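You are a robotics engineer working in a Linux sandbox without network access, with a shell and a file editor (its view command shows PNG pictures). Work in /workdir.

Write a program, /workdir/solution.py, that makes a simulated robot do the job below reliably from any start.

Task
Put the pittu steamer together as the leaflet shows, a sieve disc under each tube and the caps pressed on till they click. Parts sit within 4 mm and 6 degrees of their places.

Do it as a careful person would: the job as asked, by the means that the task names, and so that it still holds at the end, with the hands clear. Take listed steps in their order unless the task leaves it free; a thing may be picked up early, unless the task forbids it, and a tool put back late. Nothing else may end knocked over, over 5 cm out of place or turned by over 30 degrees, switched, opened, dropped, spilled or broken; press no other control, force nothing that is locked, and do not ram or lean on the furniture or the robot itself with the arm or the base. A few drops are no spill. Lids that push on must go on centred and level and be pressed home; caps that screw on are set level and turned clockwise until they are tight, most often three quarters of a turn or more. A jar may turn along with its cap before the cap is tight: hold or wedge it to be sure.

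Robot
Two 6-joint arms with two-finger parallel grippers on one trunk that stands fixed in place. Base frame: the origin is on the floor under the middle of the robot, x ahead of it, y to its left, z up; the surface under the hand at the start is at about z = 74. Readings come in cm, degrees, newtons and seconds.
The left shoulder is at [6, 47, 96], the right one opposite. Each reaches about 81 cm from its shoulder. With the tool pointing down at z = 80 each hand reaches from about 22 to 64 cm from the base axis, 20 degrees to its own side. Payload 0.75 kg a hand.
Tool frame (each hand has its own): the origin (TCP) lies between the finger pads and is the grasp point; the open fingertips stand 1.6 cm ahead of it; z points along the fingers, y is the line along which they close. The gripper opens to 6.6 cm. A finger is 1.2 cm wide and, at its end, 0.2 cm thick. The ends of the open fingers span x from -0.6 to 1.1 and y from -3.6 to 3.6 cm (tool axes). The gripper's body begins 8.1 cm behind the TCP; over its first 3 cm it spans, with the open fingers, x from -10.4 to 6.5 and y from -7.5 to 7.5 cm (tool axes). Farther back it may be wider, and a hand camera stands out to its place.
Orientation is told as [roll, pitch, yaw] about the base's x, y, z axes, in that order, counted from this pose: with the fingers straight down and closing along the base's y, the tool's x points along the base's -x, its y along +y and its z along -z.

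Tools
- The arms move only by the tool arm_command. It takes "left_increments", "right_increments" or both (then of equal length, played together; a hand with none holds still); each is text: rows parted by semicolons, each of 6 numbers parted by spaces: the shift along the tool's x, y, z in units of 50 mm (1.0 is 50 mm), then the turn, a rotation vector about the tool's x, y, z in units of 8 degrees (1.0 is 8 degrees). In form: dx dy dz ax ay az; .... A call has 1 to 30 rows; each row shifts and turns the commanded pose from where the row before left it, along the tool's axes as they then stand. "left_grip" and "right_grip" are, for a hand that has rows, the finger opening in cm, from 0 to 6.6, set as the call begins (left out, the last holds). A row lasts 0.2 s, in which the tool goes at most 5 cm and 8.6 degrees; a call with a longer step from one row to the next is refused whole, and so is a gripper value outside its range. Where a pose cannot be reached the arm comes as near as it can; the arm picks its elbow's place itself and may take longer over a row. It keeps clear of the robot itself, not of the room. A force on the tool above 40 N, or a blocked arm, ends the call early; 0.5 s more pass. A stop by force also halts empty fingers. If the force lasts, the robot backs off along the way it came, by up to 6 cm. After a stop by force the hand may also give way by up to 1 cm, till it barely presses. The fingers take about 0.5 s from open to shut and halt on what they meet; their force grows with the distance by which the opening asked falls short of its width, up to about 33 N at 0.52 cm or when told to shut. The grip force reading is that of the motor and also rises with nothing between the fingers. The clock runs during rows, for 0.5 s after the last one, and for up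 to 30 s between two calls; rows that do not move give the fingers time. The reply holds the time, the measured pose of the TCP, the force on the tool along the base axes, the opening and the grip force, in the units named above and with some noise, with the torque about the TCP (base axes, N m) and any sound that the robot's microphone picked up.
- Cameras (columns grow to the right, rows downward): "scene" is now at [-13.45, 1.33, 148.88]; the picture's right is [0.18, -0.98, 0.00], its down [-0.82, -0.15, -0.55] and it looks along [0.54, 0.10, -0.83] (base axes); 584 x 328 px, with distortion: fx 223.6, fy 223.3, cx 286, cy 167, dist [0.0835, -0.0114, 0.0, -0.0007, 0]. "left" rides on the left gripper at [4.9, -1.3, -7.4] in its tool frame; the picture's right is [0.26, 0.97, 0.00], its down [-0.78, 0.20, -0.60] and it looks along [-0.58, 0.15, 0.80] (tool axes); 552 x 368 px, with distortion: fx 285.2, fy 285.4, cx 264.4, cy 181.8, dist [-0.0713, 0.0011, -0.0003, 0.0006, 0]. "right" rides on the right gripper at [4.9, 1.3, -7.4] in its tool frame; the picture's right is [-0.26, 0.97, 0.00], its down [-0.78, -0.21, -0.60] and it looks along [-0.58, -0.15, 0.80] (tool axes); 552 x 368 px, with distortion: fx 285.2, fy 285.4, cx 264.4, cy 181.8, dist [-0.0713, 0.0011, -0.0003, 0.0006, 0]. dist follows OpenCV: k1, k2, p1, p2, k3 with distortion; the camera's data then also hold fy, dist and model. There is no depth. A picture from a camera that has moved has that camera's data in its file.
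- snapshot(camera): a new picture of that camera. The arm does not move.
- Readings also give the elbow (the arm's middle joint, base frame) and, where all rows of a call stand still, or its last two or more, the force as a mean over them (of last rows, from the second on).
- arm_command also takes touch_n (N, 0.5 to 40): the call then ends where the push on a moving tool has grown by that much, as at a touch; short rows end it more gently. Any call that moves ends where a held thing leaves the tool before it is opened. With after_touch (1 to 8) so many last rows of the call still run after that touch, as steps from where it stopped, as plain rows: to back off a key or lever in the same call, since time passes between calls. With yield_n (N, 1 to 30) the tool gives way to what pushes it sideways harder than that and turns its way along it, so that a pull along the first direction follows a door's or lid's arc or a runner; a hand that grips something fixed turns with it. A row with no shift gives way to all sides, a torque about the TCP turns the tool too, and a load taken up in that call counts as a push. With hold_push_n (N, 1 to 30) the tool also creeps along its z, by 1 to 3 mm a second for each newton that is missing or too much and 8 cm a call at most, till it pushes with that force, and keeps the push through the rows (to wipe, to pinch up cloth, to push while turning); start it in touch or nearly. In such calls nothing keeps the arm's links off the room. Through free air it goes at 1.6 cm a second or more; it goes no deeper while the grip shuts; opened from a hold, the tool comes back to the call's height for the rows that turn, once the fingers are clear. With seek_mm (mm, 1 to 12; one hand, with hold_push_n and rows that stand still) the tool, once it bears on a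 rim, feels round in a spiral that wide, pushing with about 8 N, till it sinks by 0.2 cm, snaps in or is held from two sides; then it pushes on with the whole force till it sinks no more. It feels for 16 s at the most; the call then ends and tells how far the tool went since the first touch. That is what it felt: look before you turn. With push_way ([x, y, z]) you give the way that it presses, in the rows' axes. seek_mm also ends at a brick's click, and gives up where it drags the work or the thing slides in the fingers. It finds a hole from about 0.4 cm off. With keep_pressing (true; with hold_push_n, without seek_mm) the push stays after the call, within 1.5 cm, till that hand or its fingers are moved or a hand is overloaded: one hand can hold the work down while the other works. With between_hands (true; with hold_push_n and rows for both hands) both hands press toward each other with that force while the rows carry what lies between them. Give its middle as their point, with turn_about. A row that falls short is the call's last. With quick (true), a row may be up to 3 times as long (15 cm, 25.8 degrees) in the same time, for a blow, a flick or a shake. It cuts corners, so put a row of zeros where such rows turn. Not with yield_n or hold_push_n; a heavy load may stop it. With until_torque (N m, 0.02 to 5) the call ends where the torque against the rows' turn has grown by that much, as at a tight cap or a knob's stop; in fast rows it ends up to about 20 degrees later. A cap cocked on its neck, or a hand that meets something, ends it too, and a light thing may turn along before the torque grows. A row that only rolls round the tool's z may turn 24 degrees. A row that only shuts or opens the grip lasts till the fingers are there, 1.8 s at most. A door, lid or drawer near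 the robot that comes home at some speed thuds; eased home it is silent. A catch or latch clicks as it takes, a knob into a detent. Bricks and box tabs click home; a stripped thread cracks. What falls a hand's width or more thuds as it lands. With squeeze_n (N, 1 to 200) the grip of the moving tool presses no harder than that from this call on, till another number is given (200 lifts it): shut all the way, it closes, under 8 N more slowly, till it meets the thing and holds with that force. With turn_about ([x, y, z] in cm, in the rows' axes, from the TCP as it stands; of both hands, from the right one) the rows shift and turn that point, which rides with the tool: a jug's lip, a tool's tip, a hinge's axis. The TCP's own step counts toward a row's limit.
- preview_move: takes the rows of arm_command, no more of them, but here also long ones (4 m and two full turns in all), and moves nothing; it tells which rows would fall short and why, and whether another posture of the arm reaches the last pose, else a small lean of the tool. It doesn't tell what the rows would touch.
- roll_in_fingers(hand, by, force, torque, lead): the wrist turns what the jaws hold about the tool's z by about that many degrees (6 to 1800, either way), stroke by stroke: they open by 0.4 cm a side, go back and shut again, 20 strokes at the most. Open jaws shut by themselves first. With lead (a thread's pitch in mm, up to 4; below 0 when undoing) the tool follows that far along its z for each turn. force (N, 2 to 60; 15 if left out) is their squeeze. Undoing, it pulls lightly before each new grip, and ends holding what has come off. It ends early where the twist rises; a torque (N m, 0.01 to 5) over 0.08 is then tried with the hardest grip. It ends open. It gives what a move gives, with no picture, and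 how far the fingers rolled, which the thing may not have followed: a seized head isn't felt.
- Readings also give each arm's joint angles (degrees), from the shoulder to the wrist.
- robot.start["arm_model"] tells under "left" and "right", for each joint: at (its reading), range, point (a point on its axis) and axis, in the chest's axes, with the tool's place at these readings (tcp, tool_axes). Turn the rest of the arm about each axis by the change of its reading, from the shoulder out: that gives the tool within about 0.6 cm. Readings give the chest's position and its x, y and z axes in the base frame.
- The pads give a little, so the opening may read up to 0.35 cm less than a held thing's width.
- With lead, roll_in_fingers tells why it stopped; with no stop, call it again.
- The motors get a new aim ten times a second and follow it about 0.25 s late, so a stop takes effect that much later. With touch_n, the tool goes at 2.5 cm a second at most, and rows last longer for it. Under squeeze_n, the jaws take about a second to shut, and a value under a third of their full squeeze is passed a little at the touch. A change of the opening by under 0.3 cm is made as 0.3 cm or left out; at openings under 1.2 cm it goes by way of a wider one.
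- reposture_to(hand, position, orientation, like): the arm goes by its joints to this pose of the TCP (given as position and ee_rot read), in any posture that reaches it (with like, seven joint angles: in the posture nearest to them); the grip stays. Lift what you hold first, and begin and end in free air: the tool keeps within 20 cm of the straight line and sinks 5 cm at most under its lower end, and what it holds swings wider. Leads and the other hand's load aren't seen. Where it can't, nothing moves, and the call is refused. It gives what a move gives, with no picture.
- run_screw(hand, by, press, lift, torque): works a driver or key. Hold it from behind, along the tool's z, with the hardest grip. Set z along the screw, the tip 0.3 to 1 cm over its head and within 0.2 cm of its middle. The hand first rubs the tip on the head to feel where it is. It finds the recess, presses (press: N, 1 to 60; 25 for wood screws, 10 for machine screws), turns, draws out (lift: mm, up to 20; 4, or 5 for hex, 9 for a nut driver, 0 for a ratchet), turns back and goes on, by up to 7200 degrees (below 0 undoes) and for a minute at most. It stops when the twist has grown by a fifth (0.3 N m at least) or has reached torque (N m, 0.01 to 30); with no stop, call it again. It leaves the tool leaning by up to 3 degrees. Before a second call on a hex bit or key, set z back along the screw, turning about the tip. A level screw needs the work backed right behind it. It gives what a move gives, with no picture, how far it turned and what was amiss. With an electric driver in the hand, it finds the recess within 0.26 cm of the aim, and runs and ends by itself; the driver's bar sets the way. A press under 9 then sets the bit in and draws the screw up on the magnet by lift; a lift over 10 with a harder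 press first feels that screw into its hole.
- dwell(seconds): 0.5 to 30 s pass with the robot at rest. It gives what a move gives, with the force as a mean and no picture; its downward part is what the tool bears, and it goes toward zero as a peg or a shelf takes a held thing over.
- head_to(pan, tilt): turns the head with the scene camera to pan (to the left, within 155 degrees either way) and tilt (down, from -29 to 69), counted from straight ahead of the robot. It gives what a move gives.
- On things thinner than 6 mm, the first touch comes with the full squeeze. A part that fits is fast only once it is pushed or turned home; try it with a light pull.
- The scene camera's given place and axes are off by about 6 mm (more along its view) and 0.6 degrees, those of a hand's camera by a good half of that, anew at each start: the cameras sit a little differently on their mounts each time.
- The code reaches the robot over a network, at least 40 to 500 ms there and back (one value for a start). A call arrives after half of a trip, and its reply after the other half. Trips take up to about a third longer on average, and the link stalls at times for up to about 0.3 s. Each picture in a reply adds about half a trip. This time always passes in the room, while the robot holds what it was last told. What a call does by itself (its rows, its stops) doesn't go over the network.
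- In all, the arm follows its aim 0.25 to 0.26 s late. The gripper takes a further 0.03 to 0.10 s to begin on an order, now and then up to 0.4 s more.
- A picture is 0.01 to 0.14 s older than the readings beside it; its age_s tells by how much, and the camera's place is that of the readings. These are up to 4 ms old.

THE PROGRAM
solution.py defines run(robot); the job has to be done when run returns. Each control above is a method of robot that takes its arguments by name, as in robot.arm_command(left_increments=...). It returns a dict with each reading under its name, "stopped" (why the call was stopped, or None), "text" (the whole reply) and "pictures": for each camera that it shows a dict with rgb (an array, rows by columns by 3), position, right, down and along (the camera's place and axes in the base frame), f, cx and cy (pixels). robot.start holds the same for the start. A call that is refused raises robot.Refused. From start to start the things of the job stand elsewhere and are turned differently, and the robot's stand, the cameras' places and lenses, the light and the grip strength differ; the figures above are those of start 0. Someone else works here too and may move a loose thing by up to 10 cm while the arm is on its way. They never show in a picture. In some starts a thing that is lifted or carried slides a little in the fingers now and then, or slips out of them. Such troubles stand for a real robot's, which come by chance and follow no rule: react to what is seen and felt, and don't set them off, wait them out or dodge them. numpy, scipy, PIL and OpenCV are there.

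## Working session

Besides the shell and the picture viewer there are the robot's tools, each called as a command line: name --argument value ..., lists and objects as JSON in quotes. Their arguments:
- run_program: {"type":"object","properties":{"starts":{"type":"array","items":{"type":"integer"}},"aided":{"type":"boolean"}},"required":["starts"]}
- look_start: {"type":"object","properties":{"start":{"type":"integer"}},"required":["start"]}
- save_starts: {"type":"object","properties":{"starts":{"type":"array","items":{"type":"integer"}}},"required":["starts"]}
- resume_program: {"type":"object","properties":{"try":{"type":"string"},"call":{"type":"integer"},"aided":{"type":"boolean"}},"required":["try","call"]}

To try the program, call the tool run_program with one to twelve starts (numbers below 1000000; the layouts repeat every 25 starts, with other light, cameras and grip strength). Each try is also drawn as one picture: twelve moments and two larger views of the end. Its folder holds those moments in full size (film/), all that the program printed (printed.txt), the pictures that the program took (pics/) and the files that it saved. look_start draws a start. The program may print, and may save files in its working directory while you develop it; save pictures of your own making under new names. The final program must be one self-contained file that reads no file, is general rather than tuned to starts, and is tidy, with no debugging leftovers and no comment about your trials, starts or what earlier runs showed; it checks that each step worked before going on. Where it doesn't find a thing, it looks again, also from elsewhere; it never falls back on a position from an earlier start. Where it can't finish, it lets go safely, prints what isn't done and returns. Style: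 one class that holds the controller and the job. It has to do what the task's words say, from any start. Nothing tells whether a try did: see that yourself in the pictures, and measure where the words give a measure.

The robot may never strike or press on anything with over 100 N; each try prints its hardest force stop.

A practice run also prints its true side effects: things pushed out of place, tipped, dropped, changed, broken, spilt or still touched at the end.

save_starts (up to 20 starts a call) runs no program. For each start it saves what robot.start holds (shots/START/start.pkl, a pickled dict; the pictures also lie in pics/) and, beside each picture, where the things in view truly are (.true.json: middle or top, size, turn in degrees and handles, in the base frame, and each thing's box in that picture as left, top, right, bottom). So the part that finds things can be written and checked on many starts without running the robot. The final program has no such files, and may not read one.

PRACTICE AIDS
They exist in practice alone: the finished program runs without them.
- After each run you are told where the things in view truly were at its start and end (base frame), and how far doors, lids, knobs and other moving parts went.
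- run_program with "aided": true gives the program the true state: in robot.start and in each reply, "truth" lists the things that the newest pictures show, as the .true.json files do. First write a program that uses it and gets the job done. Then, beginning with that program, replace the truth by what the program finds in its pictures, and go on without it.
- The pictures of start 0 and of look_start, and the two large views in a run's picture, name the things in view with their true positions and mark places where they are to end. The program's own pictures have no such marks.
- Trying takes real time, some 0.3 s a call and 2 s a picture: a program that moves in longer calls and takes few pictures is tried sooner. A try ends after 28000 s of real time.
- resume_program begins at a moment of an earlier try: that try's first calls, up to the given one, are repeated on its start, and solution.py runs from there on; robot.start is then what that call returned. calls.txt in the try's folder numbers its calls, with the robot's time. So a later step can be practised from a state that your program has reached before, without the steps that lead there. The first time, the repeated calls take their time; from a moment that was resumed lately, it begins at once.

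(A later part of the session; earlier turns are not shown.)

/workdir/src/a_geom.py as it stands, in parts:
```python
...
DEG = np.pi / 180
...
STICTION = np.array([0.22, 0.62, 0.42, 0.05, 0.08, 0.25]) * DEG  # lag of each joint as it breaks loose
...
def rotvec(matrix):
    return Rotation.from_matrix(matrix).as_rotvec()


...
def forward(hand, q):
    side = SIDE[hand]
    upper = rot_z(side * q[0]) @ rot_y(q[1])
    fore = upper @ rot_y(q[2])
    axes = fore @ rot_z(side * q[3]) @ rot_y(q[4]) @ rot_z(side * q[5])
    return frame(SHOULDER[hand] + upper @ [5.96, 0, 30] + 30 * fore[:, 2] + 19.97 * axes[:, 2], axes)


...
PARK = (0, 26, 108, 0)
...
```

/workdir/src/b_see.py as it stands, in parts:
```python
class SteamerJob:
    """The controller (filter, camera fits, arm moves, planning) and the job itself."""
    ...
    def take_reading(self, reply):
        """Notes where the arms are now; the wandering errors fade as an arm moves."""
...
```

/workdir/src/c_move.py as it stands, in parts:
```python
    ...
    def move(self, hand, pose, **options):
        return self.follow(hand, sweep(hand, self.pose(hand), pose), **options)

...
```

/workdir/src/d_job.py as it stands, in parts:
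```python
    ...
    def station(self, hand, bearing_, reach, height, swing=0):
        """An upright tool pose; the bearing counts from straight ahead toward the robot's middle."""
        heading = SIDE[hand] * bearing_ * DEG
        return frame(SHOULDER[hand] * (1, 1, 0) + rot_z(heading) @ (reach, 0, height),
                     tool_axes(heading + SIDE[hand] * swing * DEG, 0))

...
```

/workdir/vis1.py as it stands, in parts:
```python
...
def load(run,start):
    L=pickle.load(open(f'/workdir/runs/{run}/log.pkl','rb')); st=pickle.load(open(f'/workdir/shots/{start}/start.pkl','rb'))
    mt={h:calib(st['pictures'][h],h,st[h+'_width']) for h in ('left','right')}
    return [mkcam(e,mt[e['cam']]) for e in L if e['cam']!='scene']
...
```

View /workdir/runs/011_start0/film.png

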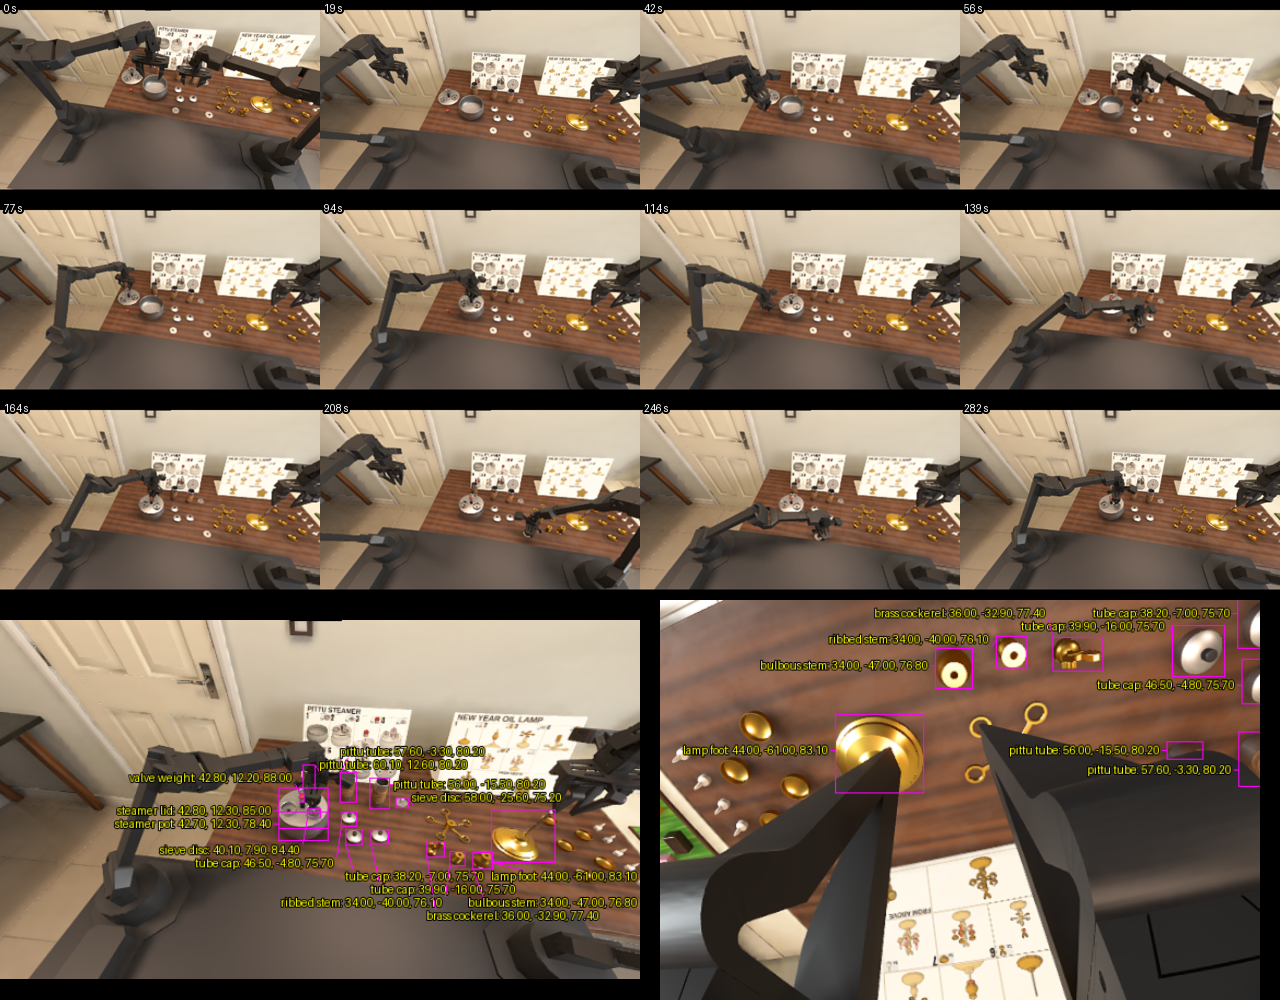

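```bash
cd /workdir; grep -v -E "try |fit |true" runs/011_start5/log.txt | cut -c1-200; head -c 1500 runs/011_start5/calls.txt; ls runs/011_start5 runs/011_start5/pics | head -30
```

```text
 34 plan lid cost=0.6 hand=left tilt=0.0 take=-15.0 put=0.0 target=[44.  26.8 82. ] seat=True
 34 travel left 2.0 3.2 18
 39 pickmiss [-0.09 -0.1   0.01]
 40 grip lid 1.73 32.7
 42 travel left 2.0 2.4 16
 47 align [-0.09 -0.01  0.51]
 48 align [ 0.06 -0.08  0.4 ]
 49 align [0.05 0.08 0.16]
 50 align [-0.12 -0.    0.24]
 51 align [ 0.12 -0.16  0.54]
 52 align [-0.06  0.04  0.34]
 53 align [-0.06  0.04  0.34]
 54 enter [-0.06  0.08  0.67] [-3.8, 0.6, 1.8]
 55 seat [0.07 0.02 0.63] [-2.8, 1.2, 12.5]
 59 plan valve cost=3.8 hand=left tilt=0.0 take=15.0 put=0.0 target=[44.2 26.8 86.8] seat=True
 59 travel left 1.9 2.1 14
 64 pickmiss [ 0.46 -0.19  0.04]
 65 pickmiss [0.02 0.02 0.16]
 66 grip valve 2.05 33.2
 68 travel left 1.5 1.7 16
 73 align [ 0.03 -0.1   0.58]
 74 align [-0.15 -0.    0.32]
 75 align [ 0.07 -0.11  0.5 ]
 76 align [ 0.07 -0.06  0.32]
 77 align [-0.07  0.    0.34]
 78 align [-0.07 -0.    0.32]
 79 enter [-0.05  0.02  0.97] [-0.3, -0.8, 1.2]
 80 seat [ 0.01  0.07 -0.15] [1.1, -0.7, 3.7]
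 84 plan disc cost=3.6 hand=left tilt=10.0 take=0.0 put=30.0 target=[48.7 29.2 83.2] seat=True
 84 travel left 2.0 3.5 22
 89 pickmiss [0.11 0.13 0.04]
 90 grip disc 1.05 32.7
 92 travel left 1.3 1.5 28
 97 align [0.03 0.05 0.42]
 98 align [0.03 0.05 0.41]
 99 enter [-0.01 -0.08  1.41] [-0.3, -1.4, 0.9]
100 seat [ 0.01 -0.01 -0.04] [0.9, -0.1, 2.6]
104 plan disc cost=4.1 hand=left tilt=0.0 take=45.0 put=-30.0 target=[43.9 21.8 83.2] seat=True
104 travel left 2.0 3.1 11
109 pickmiss [ 0.29 -0.13  0.35]
110 pickmiss [-0.09  0.08 -0.24]
111 pickmiss [ 0.11 -0.02  0.08]
112 grip disc 1.05 33.1
114 travel left 1.1 1.6 26
119 align [-0.09 -0.09  0.43]
120 align [ 0.06 -0.15  0.35]
121 align [-0.09  0.06  0.14]
122 align [0.06 0.05 0.4 ]
123 align [0.08 0.03 0.37]
124 align [-0.14  0.05  0.19]
125 align [-0.13  0.06  0.18]
126 align [ 0.2  -0.14  0.58]
128 align [-0.19  0.13  0.27]
129 enter [-0.19  0.16  1.53] [-5.4, 3.1, 3.8]
130 seat [ 0.24 -0.12 -0.17] [0.9, -1.6, 6.3]
134 plan disc cost=3.6 hand=left tilt=20.0 take=0.0 put=0.0 target=[39.8 29.6 83.2] seat=True
134 travel left 1.3 1.5 16
139 pickmiss [ 0.02 -0.09  0.14]
140 grip disc 1.05 32.6
142 travel left 1.4 1.6 24
147 align [ 0.06 -0.02  0.52]
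148 align [ 0.05 -0.02  0.52]
149 enter [ 0.12 -0.09  1.46] [0.7, -0.1, 2.2]
150 seat [ 0.17 -0.06  0.4 ] [-2.1, 2.8, 10.6]
154 plan tube cost=0.0 hand=left tilt=0.0 take=0.0 put=0.0 target=[48.6 29.3 83.4] seat=True
154 travel left 2.0 2.1 17
159 pickmiss [ 0.03 -0.11  0.13]
160 grip tube 4.7 33.2
162 travel left 1.1 1.3 21
167 align [ 0.44 -0.18  0.79]
168 align [-0.02 -0.02  0.48]
169 align [-0.01 -0.02  0.48]
170 enter [ 0.05 -0.04  1.47] [0.8, -0.2, 1.4]
171 seat [-0.08  0.05  0.15] [0.9, -0.6, 0.7]
175 plan tube cost=0.7 hand=left tilt=0.0 take=0.0 put=0.0 target=[43.9 21.8 83.4] seat=True
175 travel left 1.6 1.8 16
180 pickmiss [ 0.01  0.1  -0.03]
181 grip tube 4.75 32.7
183 travel left 1.2 1.4 15
188 align [0.1  0.02 0.77]
189 align [0.11 0.03 0.65]
190 align [-0.01  0.11  0.5 ]
191 align [-0.14 -0.09  0.34]
192 align [ 0.13 -0.18  0.6 ]
193 align [-0.1   0.18  0.14]
194 align [0.07 0.   0.54]
195 align [ 0.09 -0.03  0.57]
196 enter [ 0.02 -0.    1.1 ] [0.7, 0.4, -0.2]
197 seat [-0.04 -0.01  0.1 ] [0.4, 0.8, 0.9]
201 plan tube cost=3.8 hand=right tilt=20.0 take=0.0 put=0.0 target=[34. -4. 74.] seat=False
201 travel left 1.3 2.4 19
202 travel right 2.0 3.1 28
203   reply None right hand out of reach, approached as far as the arm can: row 24 (row 24: the arm is stretched; short by 1.0 cm and 1.0 degrees)
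207 pickmiss [0.09 0.11 0.22]
208 pickmiss [-0.17  0.03 -0.51]
209 pickmiss [0.05 0.01 0.21]
210 grip tube 4.75 33.5
212 travel right 2.0 2.3 21
215 down [ 0.12 -0.11  0.18]
218 plan tube cost=0.0 hand=left tilt=0.0 take=0.0 put=0.0 target=[39.8 29.6 83.4] seat=True
218 travel right 2.0 2.9 31
220 travel left 2.0 3.4 37
226 pickmiss [ 0.29 -0.07  0.17]
227 pickmiss [ 0.06  0.12 -0.14]
228 grip tube 4.75 32.6
230 travel left 1.2 1.4 27
235 align [0.01 0.07 0.66]
236 align [-0.    0.07  0.66]
237 enter [-0.05 -0.    1.34] [0.5, 0.7, 1.7]
238 seat [ 0.03 -0.02  0.07] [-0.3, 0.4, 8.4]
242 plan cap cost=0.5 hand=left tilt=5.0 take=0.0 put=0.0 target=[48.5 29.2 94.7] seat=True
242 travel left 1.4 1.6 21
247 pickmiss [-0.19  0.2  -0.27]
248 pickmiss [ 0.08 -0.2   0.39]
249 pickmiss [-0.04  0.25 -0.31]
250 grip cap 1.43 32.9
252 travel left 2.0 2.5 24
257 align [ 0.04 -0.03  0.66]
258 align [ 0.04 -0.03  0.66]
259 enter [-0.04 -0.02  0.86] [0.6, 1.2, 1.6]
260 seat [-0.    0.03  0.11] [-1.6, 0.8, 4.1]
262   reply None heard: snap
262 press [ 0.36 -0.07 -0.15] t: 473.5
left_position: [48.53, 29.38, 98.47]
left_ee_rot: [-2.0, -8.0, -21.5]
left_ft_force: [-2.3, 0.6, 25.1]
left_mean force: [-1.72, 0.55, 21.84]
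left_wrist_torque: [0.31, 0.53, 0.0]
left_width: 1.43
left_gripper_force: 33.2
left_joint angles: [21.6, 15.4, 0.0, 84.4, 2.1, 72.3, -0.6]
left_elbow: [18.81, 41.9, 123.29]
right_position: [31.12, -46.5, 107.98]
right_ee_rot: [6.1, 0.9, -4.7]
right_ft_force: [-0.1, 0.8, -0.2]
right_mean force: [0.39, 0.06, 0.08]
right_wrist_torque: [0.01, 0.02, 0.0]
right_width: 6.56
right_gripper_force: 0.0
right_joint angles: [-3.8, -20.0, 0.0, 106.9, 6.2, 93.9, 1.3]
right_elbow: [1.31, -46.71, 126.19]
left joints allow a turn about the tool's z of: [170.0, -170.0]
chest position: [-0.06, -0.01, 96.0]
chest axes: [[1.0, 0.0, 0.0006], [0.0, 1.0, 0.0002], [-0.0006, -0.0002, 1.0]]
head pan, tilt: [8.1, 48.0]
heard: snap
265 plan cap cost=1.3 hand=right tilt=0.0 take=0.0 put=0.0 target=[40. -2. 74.] seat=False
265 travel left 0.9 2.0 16
266 travel right 2.0 5.1 32
272 pickmiss [ 0.13 -0.19 -0.39]
273 pickmiss [-0.03 -0.13 -0.34]
274 pickmiss [-0.11  0.05  0.1 ]
275 grip cap 1.43 33.1
277 travel right 2.0 2.3 8
280 down [-0.02 -0.02  0.15]
283 plan cap cost=0.0 hand=left tilt=0.0 take=0.0 put=0.0 target=[43.8 21.7 94.7] seat=True
283 travel right 2.0 3.6 37
285 travel left 2.0 5.1 38
291 pickmiss [ 0.19 -0.1   0.23]
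292 pickmiss [-0.2   0.16 -0.41]
293 pickmiss [ 0.11 -0.31  0.22]
294 grip cap 1.43 33.3
296 travel left 2.0 2.5 22
301 align [ 0.01 -0.08  0.42]
302 align [-0.03  0.03  0.1 ]
303 align [-0.02  0.03  0.09]
304 enter [0.16 0.08 0.99] [5.9, -4.7, 1.5]
305 seat [ 0.11 -0.04  0.06] [1.6, -0.8, 5.1]
307   reply None heard: snap
307 press [ 0.43 -0.33 -0.33] t: 561.2
left_position: [44.49, 21.21, 98.78]
left_ee_rot: [-2.6, -5.3, -32.6]
left_ft_force: [-2.0, 0.4, 23.6]
left_mean force: [0.37, -0.37, 20.9]
left_wrist_torque: [0.27, 0.15, 0.03]
left_width: 1.43
left_gripper_force: 32.8
left_joint angles: [32.7, 17.7, 0.0, 80.2, 2.6, 76.9, -0.5]
left_elbow: [18.4, 39.01, 122.82]
right_position: [30.78, -46.66, 108.35]
right_ee_rot: [6.5, 0.2, -4.8]
right_ft_force: [1.3, 0.4, 0.3]
right_mean force: [1.06, 0.84, 0.19]
right_wrist_torque: [-0.01, -0.01, -0.07]
right_width: 3.43
right_gripper_force: 0.0
right_joint angles: [-4.4, -21.0, 0.0, 107.1, 6.5, 94.1, 0.8]
right_elbow: [0.82, -46.6, 126.08]
left joints allow a turn about the tool's z of: [170.0, -170.0]
chest position: [-0.04, -0.0, 96.0]
chest axes: [[1.0, 0.0, 0.0004], [0.0, 1.0, 0.0001], [-0.0004, -0.0001, 1.0]]
head pan, tilt: [8.1, 48.0]
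heard: snap
310 plan cap cost=2.9 hand=right tilt=15.0 take=0.0 put=0.0 target=[46.  4. 74.] seat=False
310 travel left 1.1 2.4 18
311 travel right 2.0 4.9 35
317 pickmiss [0.19 0.01 0.2 ]
318 pickmiss [-0.2  -0.32 -0.45]
319 pickmiss [0.17 0.31 0.09]
320 grip cap 1.43 33.4
322 travel right 2.0 2.3 9
325 down [0.14 0.18 0.63]
328 plan cap cost=0.0 hand=left tilt=0.0 take=0.0 put=0.0 target=[39.7 29.5 94.8] seat=True
328 travel right 2.0 4.2 39
330 travel left 2.0 5.1 35
336 pickmiss [ 0.17 -0.05  0.16]
337 pickmiss [-0.05  0.16 -0.37]
338 pickmiss [ 0.09 -0.05  0.41]
339 grip cap 1.38 32.9
341 travel left 1.9 2.5 26
346 align [-0.12 -0.02  0.6 ]
347 align [ 0.05 -0.04  0.5 ]
348 align [ 0.04 -0.03  0.51]
349 enter [-0.09  0.08  0.71] [0.6, 0.2, 1.1]
350 seat [ 0.05 -0.11  0.1 ] [0.1, -0.1, 2.2]
352   reply None heard: snap
352 press [ 0.51 -0.22 -0.17] t: 647.5
left_position: [40.34, 29.11, 99.11]
left_ee_rot: [-2.0, -4.1, -26.0]
left_ft_force: [0.7, 1.8, 25.8]
left_mean force: [0.24, 1.21, 22.54]
left_wrist_torque: [0.24, 0.24, -0.08]
left_width: 1.38
left_gripper_force: 32.9
left_joint angles: [26.5, 3.9, 0.0, 98.6, 2.0, 73.4, -0.1]
left_elbow: [13.1, 43.4, 125.5]
right_position: [30.93, -46.59, 107.76]
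right_ee_rot: [7.1, 0.0, -4.3]
right_ft_force: [0.6, -0.4, 1.1]
right_mean force: [0.95, 0.18, 0.32]
right_wrist_torque: [0.02, -0.02, -0.04]
right_width: 3.43
right_gripper_force: 0.1
right_joint angles: [-4.7, -20.8, 0.0, 108.1, 7.1, 92.8, -0.1]
right_elbow: [0.9, -46.6, 126.21]
left joints allow a turn about the tool's z of: [170.0, -170.0]
chest position: [-0.05, -0.01, 96.0]
chest axes: [[1.0, 0.0, 0.0004], [0.0, 1.0, 0.0002], [-0.0004, -0.0002, 1.0]]
head pan, tilt: [8.1, 48.0]
heard: snap
355 travel left 2.0 3.2 14
1 1.6 s arm_command
2 1.7 s snapshot
3 3.6 s arm_command
4 3.7 s snapshot
5 5.9 s arm_command
6 6.0 s snapshot
7 11.9 s arm_command
8 12.1 s snapshot
9 13.6 s head_to
10 13.8 s snapshot
11 17.3 s arm_command
12 17.5 s snapshot
13 21.1 s arm_command
14 21.2 s snapshot
15 24.7 s arm_command
16 24.9 s snapshot
17 28.4 s arm_command
18 28.5 s snapshot
19 32.6 s arm_command
20 32.7 s snapshot
21 36.8 s arm_command
22 36.9 s snapshot
23 42.5 s arm_command
24 46.5 s arm_command
25 46.6 s snapshot
26 49.7 s arm_command
27 49.8 s snapshot
28 53.2 s arm_command
29 53.3 s snapshot
30 56.0 s arm_command
31 56.1 s snapshot
32 59.0 s arm_command
33 59.2 s snapshot
34 62.6 s arm_command
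35 67.9 s arm_command
36 68.0 s snapshot
37 69.7 s arm_command
38 69.9 s snapshot
39 72.1 s arm_command
40 73.4 s arm_command
41 74.6 s arm_command
42 74.7 s snapshot
43 79.0 s arm_command
44 79.2 s snapshot
45 81.9 s arm_command
46 83.9 s arm_command
47 84.1 s snapshot
48 86.6 s arm_command
49 88.6 s arm_command
50 90.7 s arm_command
51 92.7 s arm_command
52 94.7 s arm_command
53 94.8 s snapshot
54 97.2 s arm_command
55 99.2 s arm_command
56 99.3 s snapshot
57 100.8 s arm_command
58 102.3 s arm_command
59 102.4 s snapshot
60 106.8 s arm_command
61 106.9 s snapshot
62 108.8 s arm_command
63 108.9 s snapshot
64 111.4 s arm_command
65 113.4 s arm_command
66 114.7 s arm_command
67 115.9 s arm_command
68 116.0 s snapshot
69 120.5 s arm_command
70 120.7 s snapshot
71 122.7 s arm_command
72 124.8 s arm_command
73 runs/011_start5:
calls.txt
film
film.png
log.txt
looks.pkl
pics
printed.txt
solution.py

runs/011_start5/pics:
000_left.json
000_left.png
000_right.json
000_right.png
000_scene.json
000_scene.png
002_left.json
002_left.png
004_left.json
004_left.png
007_right.json
007_right.png
010_right.json
010_right.png
012_scene.json
012_scene.png
014_left.json
014_left.png
017_left.json
```

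```bash
cd /workdir; cat > tmp/exp_fric.py <<'EOF'

import pickle
def run(robot):
    j=SteamerJob(robot); log=[]
    rng=np.random.default_rng(1)
    hand='left'
    def raw(dq,rows=4,pre=None):
        q0=j.q[hand].copy(); 
        seq=[] if pre is None else [pre/2,pre]
        base=0 if pre is None else pre
        seq+=[base+dq*(1-t**1.7) for t in np.linspace(1,0,rows+1)[1:]]
        cmd=forward(hand,q0); out=[]
        for s in seq+[seq[-1]]:
            st=np.linalg.inv(cmd)@forward(hand,q0+s); out.append(' '.join('%.5f'%v for v in np.r_[st[:3,3]/5,rotvec(st[:3,:3])/(8*DEG)])); cmd=cmd@st
        j.take_reading(robot.arm_command(left_increments='; '.join(out)))
        log.append((q0,j.q[hand].copy(),seq[-1],j.reading['left_ft_force']))
    j.move('right',j.station('right',*PARK))
    for st in [(40,40,104,0),(40,56,100,0)]:
        j.move(hand,j.station(hand,*st))
        log.append(None)
        last=np.ones(6)
        for k in range(24):
            s=np.where(rng.random(6)<0.5,-1,1) if k>1 else np.ones(6)*(-1)**(k+1)
            if k in(0,1): dq=s*1.5*DEG
            else: dq=s*rng.uniform(0.2,0.7,6)*DEG
            raw(dq,pre=(s-last)*STICTION if k else None); last=s
    pickle.dump(log,open('fric.pkl','wb'))
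EOF
cat src/a_geom.py src/b_see.py src/c_move.py src/d_job.py tmp/exp_fric.py > solution.py; python3 -c "import solution"
```

```text
(no output)
```

run_program --starts '[0,5,11,13,17]' --aided true

```text
start 0: the program ran to its end; ended at 117 s after 51 calls; force stops 0; side effects: none; picture: runs/012_start0/film.png
truly, at the start (base frame, cm): steamer pot middle [42.7, 12.3, 78.4], turned 88.0 degrees; steamer lid middle [54.1, 33.3, 77.0], turned 175.0 degrees; valve weight middle [39.6, 30.1, 75.2], turned 85.0 degrees; sieve disc middle [28.7, -4.8, 75.2], turned 174.0 degrees; pittu tube middle [60.1, 12.6, 80.2], turned -156.0 degrees; sieve disc middle [58.0, -25.6, 75.2], turned -60.0 degrees; pittu tube middle [57.6, -3.3, 80.2], turned 174.0 degrees; sieve disc middle [29.3, -26.9, 75.2], turned -120.0 degrees; pittu tube middle [56.0, -15.5, 80.2], turned 51.0 degrees; tube cap middle [46.5, -4.8, 75.7], turned 79.0 degrees; tube cap middle [38.2, -7.0, 75.7], turned 86.0 degrees; tube cap middle [39.9, -16.0, 75.7], turned 33.0 degrees; brass cockerel middle [36.0, -32.9, 77.4], turned -90.0 degrees; ribbed stem middle [34.0, -40.0, 76.1], turned 90.0 degrees; five-armed crown middle [49.1, -41.5, 75.1], turned -90.0 degrees; bulbous stem middle [34.0, -47.0, 76.8], turned 90.0 degrees
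truly, at the end (base frame, cm): steamer pot middle [42.7, 12.3, 78.4], turned 88.0 degrees; steamer lid middle [54.1, 33.3, 77.0], turned 175.0 degrees; valve weight middle [39.6, 30.1, 75.2], turned 85.0 degrees; sieve disc middle [28.7, -4.8, 75.2], turned 174.0 degrees; pittu tube middle [60.1, 12.6, 80.2], turned -156.0 degrees; sieve disc middle [58.0, -25.6, 75.2], turned -60.0 degrees; pittu tube middle [57.6, -3.3, 80.2], turned 174.0 degrees; sieve disc middle [29.3, -26.9, 75.2], turned -120.0 degrees; pittu tube middle [56.0, -15.5, 80.2], turned 51.0 degrees; tube cap middle [46.5, -4.8, 75.7], turned 79.0 degrees; tube cap middle [38.2, -7.0, 75.7], turned 86.0 degrees; tube cap middle [39.9, -16.0, 75.7], turned 33.0 degrees; bulbous stem middle [34.0, -47.0, 76.8], turned 90.0 degrees; ribbed stem middle [34.0, -40.0, 76.1], turned 90.0 degrees; brass cockerel middle [36.0, -32.9, 77.4], turned -90.0 degrees; leaflet middle [77.3, -3.6, 87.3], turned -89.0 degrees

start 5: the program ran to its end; ended at 108 s after 51 calls; force stops 0; side effects: none; picture: runs/012_start5/film.png
truly, at the start (base frame, cm): steamer pot middle [43.7, 27.0, 78.4], turned 91.0 degrees; steamer lid middle [47.8, 48.4, 77.0], turned -170.0 degrees; valve weight middle [28.5, 37.1, 75.2], turned 54.0 degrees; sieve disc middle [58.4, 25.0, 75.2], turned -66.0 degrees; pittu tube middle [28.6, 11.8, 80.2], turned -63.0 degrees; sieve disc middle [36.1, -6.6, 75.2], turned 161.0 degrees; pittu tube middle [43.4, 10.4, 80.2], turned -53.0 degrees; sieve disc middle [54.4, 2.0, 75.2], turned 162.0 degrees; pittu tube middle [62.7, -15.5, 80.2], turned 116.0 degrees; tube cap middle [56.0, -5.9, 75.7], turned -93.0 degrees; tube cap middle [45.1, 0.7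, 75.7], turned 94.0 degrees; tube cap middle [48.4, -9.8, 75.7], turned 88.0 degrees; brass cockerel middle [36.0, -17.9, 77.4], turned -90.0 degrees; ribbed stem middle [34.0, -25.0, 76.1], turned 90.0 degrees; bulbous stem middle [34.0, -32.0, 76.8], turned 90.0 degrees; five-armed crown middle [49.1, -26.5, 75.1], turned -90.0 degrees
truly, at the end (base frame, cm): steamer pot middle [43.7, 27.0, 78.4], turned 91.0 degrees; steamer lid middle [47.8, 48.4, 77.0], turned -170.0 degrees; valve weight middle [28.5, 37.1, 75.2], turned 54.0 degrees; sieve disc middle [58.4, 25.0, 75.2], turned -66.0 degrees; pittu tube middle [28.6, 11.8, 80.2], turned -63.0 degrees; sieve disc middle [36.1, -6.6, 75.2], turned 161.0 degrees; pittu tube middle [43.4, 10.4, 80.2], turned -53.0 degrees; sieve disc middle [54.4, 2.0, 75.2], turned 162.0 degrees; pittu tube middle [62.7, -15.5, 80.2], turned 116.0 degrees; tube cap middle [56.0, -5.9, 75.7], turned -93.0 degrees; tube cap middle [45.1, 0.7, 75.7], turned 94.0 degrees; tube cap middle [48.4, -9.8, 75.7], turned 88.0 degrees; leaflet middle [77.7, 18.8, 87.3], turned -90.0 degrees; lamp foot middle [44.0, -46.0, 83.1], turned 90.0 degrees; oil cup middle [34.0, -60.0, 75.1], turned 90.0 degrees; bulbous stem middle [34.0, -32.0, 76.8], turned 90.0 degrees

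start 11: the program ran to its end; ended at 115 s after 51 calls; force stops 0; side effects: none; picture: runs/012_start11/film.png
truly, at the start (base frame, cm): steamer pot middle [46.5, 5.8, 78.4], turned 86.0 degrees; steamer lid middle [47.9, 29.5, 77.0], turned -69.0 degrees; valve weight middle [33.2, 17.1, 75.2], turned -18.0 degrees; sieve disc middle [26.2, 7.5, 75.2], turned -29.0 degrees; pittu tube middle [62.5, -29.9, 80.2], turned 131.0 degrees; pittu tube middle [52.4, -11.7, 80.2], turned -85.0 degrees; sieve disc middle [54.1, -29.8, 75.2], turned 12.0 degrees; pittu tube middle [60.8, -17.9, 80.2], turned 58.0 degrees; tube cap middle [32.0, -20.5, 75.7], turned 6.0 degrees; tube cap middle [41.4, -14.8, 75.7], turned 63.0 degrees; tube cap middle [43.5, -27.2, 75.7], turned -7.0 degrees; brass cockerel middle [36.0, -37.9, 77.4], turned -90.0 degrees; ribbed stem middle [34.0, -45.0, 76.1], turned 90.0 degrees; five-armed crown middle [49.1, -46.5, 75.1], turned -90.0 degrees; bulbous stem middle [34.0, -52.0, 76.8], turned 90.0 degrees
truly, at the end (base frame, cm): steamer pot middle [46.5, 5.8, 78.4], turned 86.0 degrees; steamer lid middle [47.9, 29.5, 77.0], turned -69.0 degrees; valve weight middle [33.2, 17.1, 75.2], turned -18.0 degrees; sieve disc middle [26.2, 7.5, 75.2], turned -29.0 degrees; pittu tube middle [62.5, -29.9, 80.2], turned 131.0 degrees; sieve disc middle [60.9, 2.2, 75.2], turned 20.0 degrees; pittu tube middle [52.4, -11.7, 80.2], turned -85.0 degrees; sieve disc middle [54.1, -29.8, 75.2], turned 12.0 degrees; pittu tube middle [60.8, -17.9, 80.2], turned 58.0 degrees; tube cap middle [32.0, -20.5, 75.7], turned 6.0 degrees; tube cap middle [41.4, -14.8, 75.7], turned 63.0 degrees; tube cap middle [43.5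, -27.2, 75.7], turned -7.0 degrees; bulbous stem middle [34.0, -52.0, 76.8], turned 90.0 degrees; ribbed stem middle [34.0, -45.0, 76.1], turned 90.0 degrees; brass cockerel middle [36.0, -37.9, 77.4], turned -90.0 degrees; leaflet middle [77.5, -1.4, 87.3], turned -89.0 degrees

start 13: the program ran to its end; ended at 110 s after 51 calls; force stops 0; side effects: none; picture: runs/012_start13/film.png
truly, at the start (base frame, cm): steamer pot middle [46.0, -4.4, 78.4], turned 87.0 degrees; steamer lid middle [62.4, 17.2, 77.0], turned 94.0 degrees; valve weight middle [27.8, 9.4, 75.2], turned -22.0 degrees; sieve disc middle [32.1, -14.6, 75.2], turned 90.0 degrees; pittu tube middle [66.7, -32.5, 80.2], turned -31.0 degrees; sieve disc middle [57.0, -19.2, 75.2], turned -58.0 degrees; pittu tube middle [67.6, -20.6, 80.2], turned -78.0 degrees; sieve disc middle [37.2, -20.9, 75.2], turned 180.0 degrees; pittu tube middle [69.7, -7.2, 80.2], turned -58.0 degrees; tube cap middle [46.6, -19.2, 75.7], turned -82.0 degrees; tube cap middle [56.8, -30.4, 75.7], turned 87.0 degrees; tube cap middle [43.4, -34.9, 75.7], turned -25.0 degrees; brass cockerel middle [41.0, -47.9, 77.4], turned -90.0 degrees; ribbed stem middle [39.0, -55.0, 76.1], turned 90.0 degrees; five-armed crown middle [54.1, -56.5, 75.1], turned -90.0 degrees; bulbous stem middle [39.0, -62.0, 76.8], turned 90.0 degrees
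truly, at the end (base frame, cm): steamer pot middle [46.0, -4.4, 78.4], turned 87.0 degrees; steamer lid middle [62.4, 17.2, 77.0], turned 94.0 degrees; valve weight middle [27.8, 9.4, 75.2], turned -22.0 degrees; sieve disc middle [32.1, -14.6, 75.2], turned 90.0 degrees; pittu tube middle [66.7, -32.5, 80.2], turned -31.0 degrees; sieve disc middle [57.0, -19.2, 75.2], turned -58.0 degrees; pittu tube middle [67.6, -20.6, 80.2], turned -78.0 degrees; sieve disc middle [37.2, -20.9, 75.2], turned 180.0 degrees; pittu tube middle [69.7, -7.2, 80.2], turned -58.0 degrees; tube cap middle [46.6, -19.2, 75.7], turned -82.0 degrees; tube cap middle [56.8, -30.4, 75.7], turned 87.0 degrees; tube cap middle [43.4, -34.9, 75.7], turned -25.0 degrees; brass cockerel middle [41.0, -47.9, 77.4], turned -90.0 degrees; ribbed stem middle [39.0, -55.0, 76.1], turned 90.0 degrees; bulbous stem middle [39.0, -62.0, 76.8], turned 90.0 degrees; five-armed crown middle [54.1, -56.5, 75.1], turned -90.0 degrees

start 17: the program ran to its end; ended at 108 s after 51 calls; force stops 0; side effects: none; picture: runs/012_start17/film.png
truly, at the start (base frame, cm): steamer pot middle [47.3, 20.7, 78.4], turned 84.0 degrees; steamer lid middle [47.0, 44.2, 77.0], turned 76.0 degrees; valve weight middle [31.3, 33.1, 75.2], turned 31.0 degrees; sieve disc middle [30.5, -0.8, 75.2], turned 109.0 degrees; pittu tube middle [51.9, -7.5, 80.2], turned -5.0 degrees; sieve disc middle [30.8, 13.8, 75.2], turned 140.0 degrees; pittu tube middle [62.7, -15.0, 80.2], turned 17.0 degrees; sieve disc middle [26.7, -14.5, 75.2], turned -60.0 degrees; pittu tube middle [39.5, 4.2, 80.2], turned -177.0 degrees; tube cap middle [43.5, -16.9, 75.7], turned -82.0 degrees; tube cap middle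 [62.0, 1.1, 75.7], turned 134.0 degrees; tube cap middle [49.5, 5.5, 75.7], turned -169.0 degrees; brass cockerel middle [36.0, -22.9, 77.4], turned -90.0 degrees; ribbed stem middle [34.0, -30.0, 76.1], turned 90.0 degrees; bulbous stem middle [34.0, -37.0, 76.8], turned 90.0 degrees; five-armed crown middle [49.1, -31.5, 75.1], turned -90.0 degrees
truly, at the end (base frame, cm): steamer pot middle [47.3, 20.7, 78.4], turned 84.0 degrees; steamer lid middle [47.0, 44.2, 77.0], turned 76.0 degrees; valve weight middle [31.3, 33.1, 75.2], turned 31.0 degrees; sieve disc middle [30.5, -0.8, 75.2], turned 109.0 degrees; pittu tube middle [51.9, -7.5, 80.2], turned -5.0 degrees; sieve disc middle [30.8, 13.8, 75.2], turned 140.0 degrees; pittu tube middle [62.7, -15.0, 80.2], turned 17.0 degrees; sieve disc middle [26.7, -14.5, 75.2], turned -60.0 degrees; pittu tube middle [39.5, 4.2, 80.2], turned -177.0 degrees; tube cap middle [43.5, -16.9, 75.7], turned -82.0 degrees; tube cap middle [62.0, 1.1, 75.7], turned 134.0 degrees; tube cap middle [49.5, 5.5, 75.7], turned -169.0 degrees; bulbous stem middle [34.0, -37.0, 76.8], turned 90.0 degrees; leaflet middle [79.4, 11.9, 87.3], turned -93.0 degrees; lamp foot middle [44.0, -51.0, 83.1], turned 90.0 degrees; ribbed stem middle [34.0, -30.0, 76.1], turned 90.0 degrees
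```

```bash
cd /workdir; cat > tmp/fr.py <<'EOF'
import pickle,numpy as np,sys
np.set_printoptions(precision=2,suppress=True,linewidth=200)
D=np.pi/180
for s in (0,5,11,13,17):
    L=pickle.load(open(f'runs/012_start{s}/fric.pkl','rb'))
    segs=[]
    for l in L:
        if l is None: segs.append([])
        else: segs[-1].append(l)
    for seg in segs:
        cmd=np.array([l[2] for l in seg])/D; dq=np.array([l[1]-l[0] for l in seg])/D
        e=np.cumsum(cmd-dq,0); sg=np.sign(cmd); moved=(dq*sg>0.05)
        b=[];sd=[]
        for j in range(6):
            m=moved[:,j]; A=np.c_[np.ones(24),sg[:,j]][m]
            c=np.linalg.lstsq(A,e[m,j],rcond=None)[0]; b.append(c[1]); sd.append((e[m,j]-A@c).std())
        print(s,'band',np.array(b),'sd',np.array(sd),moved.sum(0))
    if s in(5,):
        for j in (0,1,2): print(np.c_[cmd[:,j],dq[:,j],e[:,j]].T)
EOF
python3 tmp/fr.py
```

```text
0 band [0.33 0.56 0.46 0.15 0.13 0.28] sd [0.07 0.1  0.14 0.14 0.13 0.15] [22 24 24 23 24 22]
0 band [ 0.34  0.35 -0.58  0.11 -0.23  0.27] sd [0.05 0.65 1.26 0.07 0.58 0.13] [19 22 11 22 15 22]
5 band [0.24 0.57 0.26 0.09 0.11 0.27] sd [0.08 0.12 0.16 0.13 0.16 0.17] [23 21 24 23 24 24]
5 band [ 0.28  0.36 -0.57  0.13 -0.28  0.26] sd [0.06 0.66 1.6  0.13 1.03 0.15] [20 19 16 19 18 22]
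[[-1.5   1.94  0.27  0.52  0.52 -1.12  0.67 -0.78  0.74 -0.73  0.72 -0.99 -0.44  0.96 -0.69  0.77 -0.69  0.72  0.34  0.64  0.21 -1.04 -0.39  0.71]
 [-1.56  1.52  0.18  0.48  0.53 -0.48  0.1  -0.22  0.26 -0.19  0.04 -0.4  -0.33  0.29  0.    0.14  0.    0.04  0.38  0.48  0.33 -0.44 -0.52  0.31]
 [ 0.06  0.48  0.57  0.61  0.6  -0.05  0.53 -0.02  0.45 -0.09  0.59  0.01 -0.1   0.58 -0.11  0.52 -0.18  0.51  0.47  0.63  0.51 -0.09  0.05  0.45]]
[[-1.5   2.74 -1.63  1.75  0.67  0.43 -1.47 -0.49 -0.32  1.68 -1.66 -0.62 -0.52 -0.34 -0.3  -0.4   1.64  0.66  0.68  0.65 -1.52  1.78 -1.6   1.65]
 [ 0.1   0.88 -0.68  0.23 -0.52  1.91 -1.29 -0.18 -0.34  0.34 -0.12 -0.9  -0.76 -0.69 -0.47  0.21  1.14 -0.23  1.57  1.04 -2.56  0.37  0.53  0.82]
 [-1.6   0.26 -0.69  0.82  2.02  0.53  0.36  0.05  0.07  1.41 -0.13  0.15  0.4   0.74  0.91  0.31  0.81  1.7   0.81  0.42  1.46  2.86  0.73  1.56]]
[[-1.5   2.34 -1.21 -0.22 -0.37  1.46 -1.15  1.44  0.45 -1.23  1.26  0.38 -1.23 -0.56  1.54 -1.31  1.11 -1.12 -0.33  1.49 -1.2   1.25 -1.4  -0.47]
 [-2.19  5.92 -5.64  3.56  1.84 -0.1  -1.44 -0.93  2.87 -1.2  -0.24  0.4   0.78 -2.5   4.09 -3.63  1.95 -0.52 -1.74  0.45  3.51  1.61 -3.1   1.22]
 [ 0.69 -2.89  1.53 -2.24 -4.46 -2.91 -2.62 -0.24 -2.66 -2.68 -1.18 -1.2  -3.21 -1.27 -3.82 -1.5  -2.34 -2.94 -1.52 -0.48 -5.19 -5.55 -3.84 -5.53]]
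11 band [0.25 0.58 0.31 0.13 0.1  0.27] sd [0.11 0.13 0.18 0.11 0.12 0.17] [22 23 23 24 24 22]
11 band [ 0.27 -0.26 -1.54  0.11 -0.69  0.31] sd [0.08 0.9  1.83 0.13 1.22 0.1 ] [23 16 11 24 10 22]
13 band [0.26 0.6  0.34 0.09 0.11 0.3 ] sd [0.07 0.09 0.11 0.11 0.15 0.14] [24 24 23 22 24 24]
13 band [ 0.23  0.51 -0.52  0.06 -0.06  0.27] sd [0.05 0.67 1.73 0.13 1.1  0.13] [24 20 16 21 17 22]
17 band [0.28 0.56 0.3  0.15 0.1  0.35] sd [0.08 0.11 0.13 0.12 0.16 0.19] [24 24 24 23 24 21]
17 band [ 0.25  0.45 -0.87  0.12 -0.27  0.32] sd [0.05 0.77 1.28 0.1  0.64 0.1 ] [24 16 17 20 14 22]
```

```bash
cd /workdir; cat > tmp/fr2.py <<'EOF'
import pickle,numpy as np,sys
np.set_printoptions(precision=2,suppress=True,linewidth=220)
D=np.pi/180
R=[]
for s in (0,5,11,13,17):
    L=pickle.load(open(f'runs/012_start{s}/fric.pkl','rb'))
    seg=L[1:25]
    cmd=np.array([l[2] for l in seg])/D; dq=np.array([l[1]-l[0] for l in seg])/D
    e=np.cumsum(cmd-dq,0); sg=np.sign(cmd); r=np.zeros_like(e)
    for j in range(6):
        A=np.c_[np.ones(24),sg[:,j]]; c=np.linalg.lstsq(A,e[:,j],rcond=None)[0]; r[:,j]=e[:,j]-A@c
    R.append(r)
    if s in (0,5):
        print(s, seg[0][0]/D)
        for j in range(6): print(j,'cmd',cmd[:,j]); print('  dq ',dq[:,j]); print('  res',r[:,j])
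R=np.array(R)
print('auto',[np.corrcoef(R[:,1:,j].ravel(),R[:,:-1,j].ravel())[0,1].round(2) for j in range(6)])
print('across starts',[np.corrcoef(R[:,:,j])[np.triu_indices(5,1)].mean().round(2) for j in range(6)])
print(np.corrcoef(R.reshape(-1,6).T))
EOF
python3 tmp/fr2.py
```

```text
0 [40.05  8.19 83.72  0.4  88.28  0.23]
0 cmd [-1.5   1.94  0.61 -0.74  0.9  -0.94 -0.3  -0.31  1.05  0.55 -1.07  0.99  0.25  0.54  0.68 -0.95 -0.39  1.14 -0.7   0.68 -0.72 -0.68 -0.34 -0.31]
  dq  [-1.7   1.26  0.64 -0.    0.07 -0.22 -0.16 -0.3   0.17  0.71 -0.4   0.37  0.17  0.53  0.82 -0.4  -0.44  0.52 -0.11  0.1  -0.02 -0.84 -0.26 -0.36]
  res [ 0.01  0.03  0.01 -0.07  0.1   0.05 -0.09 -0.09  0.13 -0.03 -0.04 -0.09  0.    0.02 -0.12 -0.01  0.04 -0.01  0.06 -0.03 -0.06  0.11  0.02  0.08]
1 cmd [-1.5   2.74  0.4   0.33  0.26  0.33  0.24 -1.76 -0.64 -0.29  1.76 -1.5   1.54  0.45  0.4  -1.79  1.69 -1.57  1.55  0.68 -1.7  -0.6  -0.25  1.65]
  dq  [-1.69  1.6   0.53  0.21  0.33  0.22  0.52 -0.76 -0.83 -0.31  0.75 -0.36  0.34  0.44  0.58 -0.74  0.56 -0.38  0.59  0.59 -0.47 -0.72 -0.34  0.51]
  res [ 0.05  0.07 -0.05  0.07  0.    0.11 -0.17 -0.05  0.14  0.16  0.05  0.02  0.11  0.11 -0.06  0.01  0.03 -0.04 -0.19 -0.11 -0.21 -0.09  0.    0.02]
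2 cmd [-1.5   2.34 -1.31 -0.58  1.35 -1.46  1.47  0.6   0.53  0.4  -1.45 -0.39  1.18  0.24 -1.19 -0.46  1.05 -1.46 -0.48  1.31  0.27 -1.38 -0.57 -0.43]
  dq  [-0.34  1.43 -0.5  -0.41  0.13 -0.2   0.17  0.7   0.84  0.3  -0.58 -0.49  0.25  0.47 -0.64 -0.18  0.1  -0.68 -0.63  0.56  0.09 -0.45 -0.43 -0.25]
  res [-0.11 -0.11 -0.01 -0.17  0.14 -0.2   0.18  0.08 -0.22 -0.12 -0.07  0.03  0.04 -0.19  0.18 -0.11 -0.07  0.06  0.2   0.04  0.22  0.21  0.07 -0.11]
3 cmd [-1.5   1.6   0.21 -0.44 -0.59 -0.45  0.73  0.68 -0.42 -0.2   0.47 -0.51 -0.36  0.54  0.62  0.35 -0.55  0.6  -0.49 -0.59  0.66  0.62  0.53 -0.74]
  dq  [-0.99  1.19  0.2  -0.09 -0.6  -0.5   0.2   0.9   0.   -0.6   0.38 -0.48 -0.2   0.3   0.48  0.63 -0.21  0.31 -0.09 -0.85  0.43  0.86  0.45 -0.47]
  res [-0.17 -0.07 -0.05 -0.09 -0.08 -0.03  0.19 -0.03 -0.14  0.25  0.03  0.32  0.16  0.1   0.25 -0.03 -0.05 -0.07 -0.17  0.1   0.02 -0.21 -0.14 -0.1 ]
4 cmd [-1.5   1.66 -0.74 -0.44 -0.51  0.62 -0.8   0.44  0.58 -0.49  0.63 -0.69 -0.36  0.47  0.26 -0.56  0.85 -0.76 -0.6   0.62 -0.5  -0.67 -0.5  -0.36]
  dq  [-1.68  1.5  -0.32 -0.49 -0.57  0.28 -0.29  0.16  0.19 -0.19  0.53 -0.26 -0.49  0.19  0.57 -0.68  0.74 -0.52 -0.46  0.23 -0.21 -0.61 -0.6  -0.57]
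  res [ 0.18  0.08 -0.07 -0.02  0.04  0.1  -0.14 -0.14  0.26  0.22  0.05 -0.11  0.02  0.03 -0.28  0.11 -0.05 -0.03 -0.17 -0.04 -0.06 -0.13 -0.03  0.18]
5 cmd [-1.5   2.   -0.97 -0.69  1.16  0.58  0.44 -0.94  0.81 -0.91 -0.3   0.93 -0.99  0.77 -1.07  1.17 -0.84 -0.52 -0.5  -0.51  0.77  0.21 -0.72 -0.21]
  dq  [-1.95  1.4  -0.27 -0.51  0.09  0.7   0.53 -0.35  0.17  0.04 -0.82  0.79 -0.62  0.31 -0.6   0.25 -0.01 -0.6  -0.31 -0.75  0.35  0.19 -0.32 -0.34]
  res [-0.    0.01 -0.1  -0.28  0.19  0.06 -0.03 -0.03  0.01 -0.34  0.18 -0.28 -0.05 -0.19 -0.07  0.25  0.02  0.1  -0.09  0.15 -0.02  0.    0.19  0.32]
5 [40.06  7.91 84.47 -0.4  88.02  0.17]
0 cmd [-1.5   1.94  0.61 -0.74  0.9  -0.94 -0.3  -0.31  1.05  0.55 -1.07  0.99  0.25  0.54  0.68 -0.95 -0.39  1.14 -0.7   0.68 -0.72 -0.68 -0.34 -0.31]
  dq  [-0.77  1.47  0.48 -0.11  0.35 -0.43 -0.11 -0.57  0.76  0.48 -0.47  0.25  0.36  0.56  0.71 -0.49 -0.36  0.62 -0.21  0.04 -0.15 -0.79 -0.32 -0.23]
  res [ 0.   -0.02  0.12 -0.02  0.03  0.02 -0.17  0.09 -0.12 -0.05 -0.16  0.08 -0.02 -0.03 -0.06 -0.03 -0.06 -0.04 -0.04  0.11  0.04  0.15  0.13  0.05]
1 cmd [-1.5   2.74  0.4   0.33  0.26  0.33  0.24 -1.76 -0.64 -0.29  1.76 -1.5   1.54  0.45  0.4  -1.79  1.69 -1.57  1.55  0.68 -1.7  -0.6  -0.25  1.65]
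  dq  [ 0.04  1.51  0.67  0.31  0.11  0.45  0.14 -0.47 -0.92 -0.12  0.37  0.    0.16  0.64  0.4  -0.86  0.6  -0.22  0.04  0.82 -0.59 -0.42 -0.13  0.55]
  res [ 0.06  0.12 -0.15 -0.13  0.02 -0.1   0.   -0.11  0.16 -0.01  0.21 -0.12  0.08 -0.11 -0.11  0.14  0.06 -0.11  0.22  0.08  0.16 -0.02 -0.14 -0.21]
2 cmd [-1.5   2.34 -1.31 -0.58  1.35 -1.46  1.47  0.6   0.53  0.4  -1.45 -0.39  1.18  0.24 -1.19 -0.46  1.05 -1.46 -0.48  1.31  0.27 -1.38 -0.57 -0.43]
  dq  [-1.96  1.37 -0.64 -0.62  1.02 -1.08  1.    0.52  0.72  0.1  -0.37 -0.92  0.91  0.31 -0.88 -0.11  0.34 -0.99 -0.21  0.61  0.4  -1.12 -0.68 -0.47]
  res [-0.19  0.25  0.11  0.15 -0.04  0.1   0.04  0.13 -0.06  0.24 -0.31  0.22 -0.03 -0.11  0.11 -0.24 -0.07 -0.01 -0.28 -0.11 -0.24  0.03  0.14  0.17]
3 cmd [-1.5   1.6   0.21 -0.44 -0.59 -0.45  0.73  0.68 -0.42 -0.2   0.47 -0.51 -0.36  0.54  0.62  0.35 -0.55  0.6  -0.49 -0.59  0.66  0.62  0.53 -0.74]
  dq  [-1.35  0.97  0.38 -0.3  -0.4  -0.39  0.02  1.09 -0.47 -0.12  0.28 -0.19 -0.5   0.52  0.56  0.31 -0.51  0.6  -0.3  -0.65  0.53  0.84  0.53 -0.58]
  res [-0.25  0.17  0.01  0.08 -0.11 -0.17  0.33 -0.08  0.18  0.1   0.08 -0.03  0.12 -0.07 -0.01  0.03  0.2  -0.    0.01  0.07 -0.01 -0.22 -0.22 -0.18]
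4 cmd [-1.5   1.66 -0.74 -0.44 -0.51  0.62 -0.8   0.44  0.58 -0.49  0.63 -0.69 -0.36  0.47  0.26 -0.56  0.85 -0.76 -0.6   0.62 -0.5  -0.67 -0.5  -0.36]
  dq  [-1.11  1.56 -0.54 -0.4  -0.83  0.83 -0.82  0.24  0.61 -0.19  0.19 -0.18 -0.57  0.35  0.17 -0.63  0.95 -0.58 -0.33  0.25 -0.59 -0.25 -0.38 -0.39]
  res [ 0.09 -0.03 -0.01 -0.06  0.26 -0.17  0.07  0.04  0.01 -0.07  0.15 -0.14  0.07 -0.04  0.06  0.35  0.02  0.06 -0.21 -0.05  0.27 -0.15 -0.28 -0.25]
5 cmd [-1.5   2.   -0.97 -0.69  1.16  0.58  0.44 -0.94  0.81 -0.91 -0.3   0.93 -0.99  0.77 -1.07  1.17 -0.84 -0.52 -0.5  -0.51  0.77  0.21 -0.72 -0.21]
  dq  [-1.19  1.5  -0.63 -0.6   0.39  0.47  0.71 -0.53  0.78 -0.51 -0.59  0.27 -0.11  0.43 -0.82  0.39 -0.23 -0.41 -0.29 -0.63  0.33  0.05 -0.26 -0.29]
  res [-0.09 -0.13  0.08 -0.02  0.21  0.31  0.04  0.17 -0.35 -0.2   0.09  0.21 -0.13 -0.33 -0.04  0.2   0.13  0.02 -0.19 -0.06 -0.16 -0.    0.08  0.16]
auto [np.float64(0.08), np.float64(0.04), np.float64(-0.13), np.float64(0.15), np.float64(-0.04), np.float64(0.16)]
across starts [np.float64(0.27), np.float64(0.16), np.float64(0.22), np.float64(0.17), np.float64(0.18), np.float64(0.44)]
[[ 1.   -0.05  0.04 -0.57  0.07  0.45]
 [-0.05  1.   -0.7   0.05  0.57 -0.01]
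 [ 0.04 -0.7   1.    0.13 -0.5  -0.04]
 [-0.57  0.05  0.13  1.   -0.03 -0.41]
 [ 0.07  0.57 -0.5  -0.03  1.    0.11]
 [ 0.45 -0.01 -0.04 -0.41  0.11  1.  ]]
```

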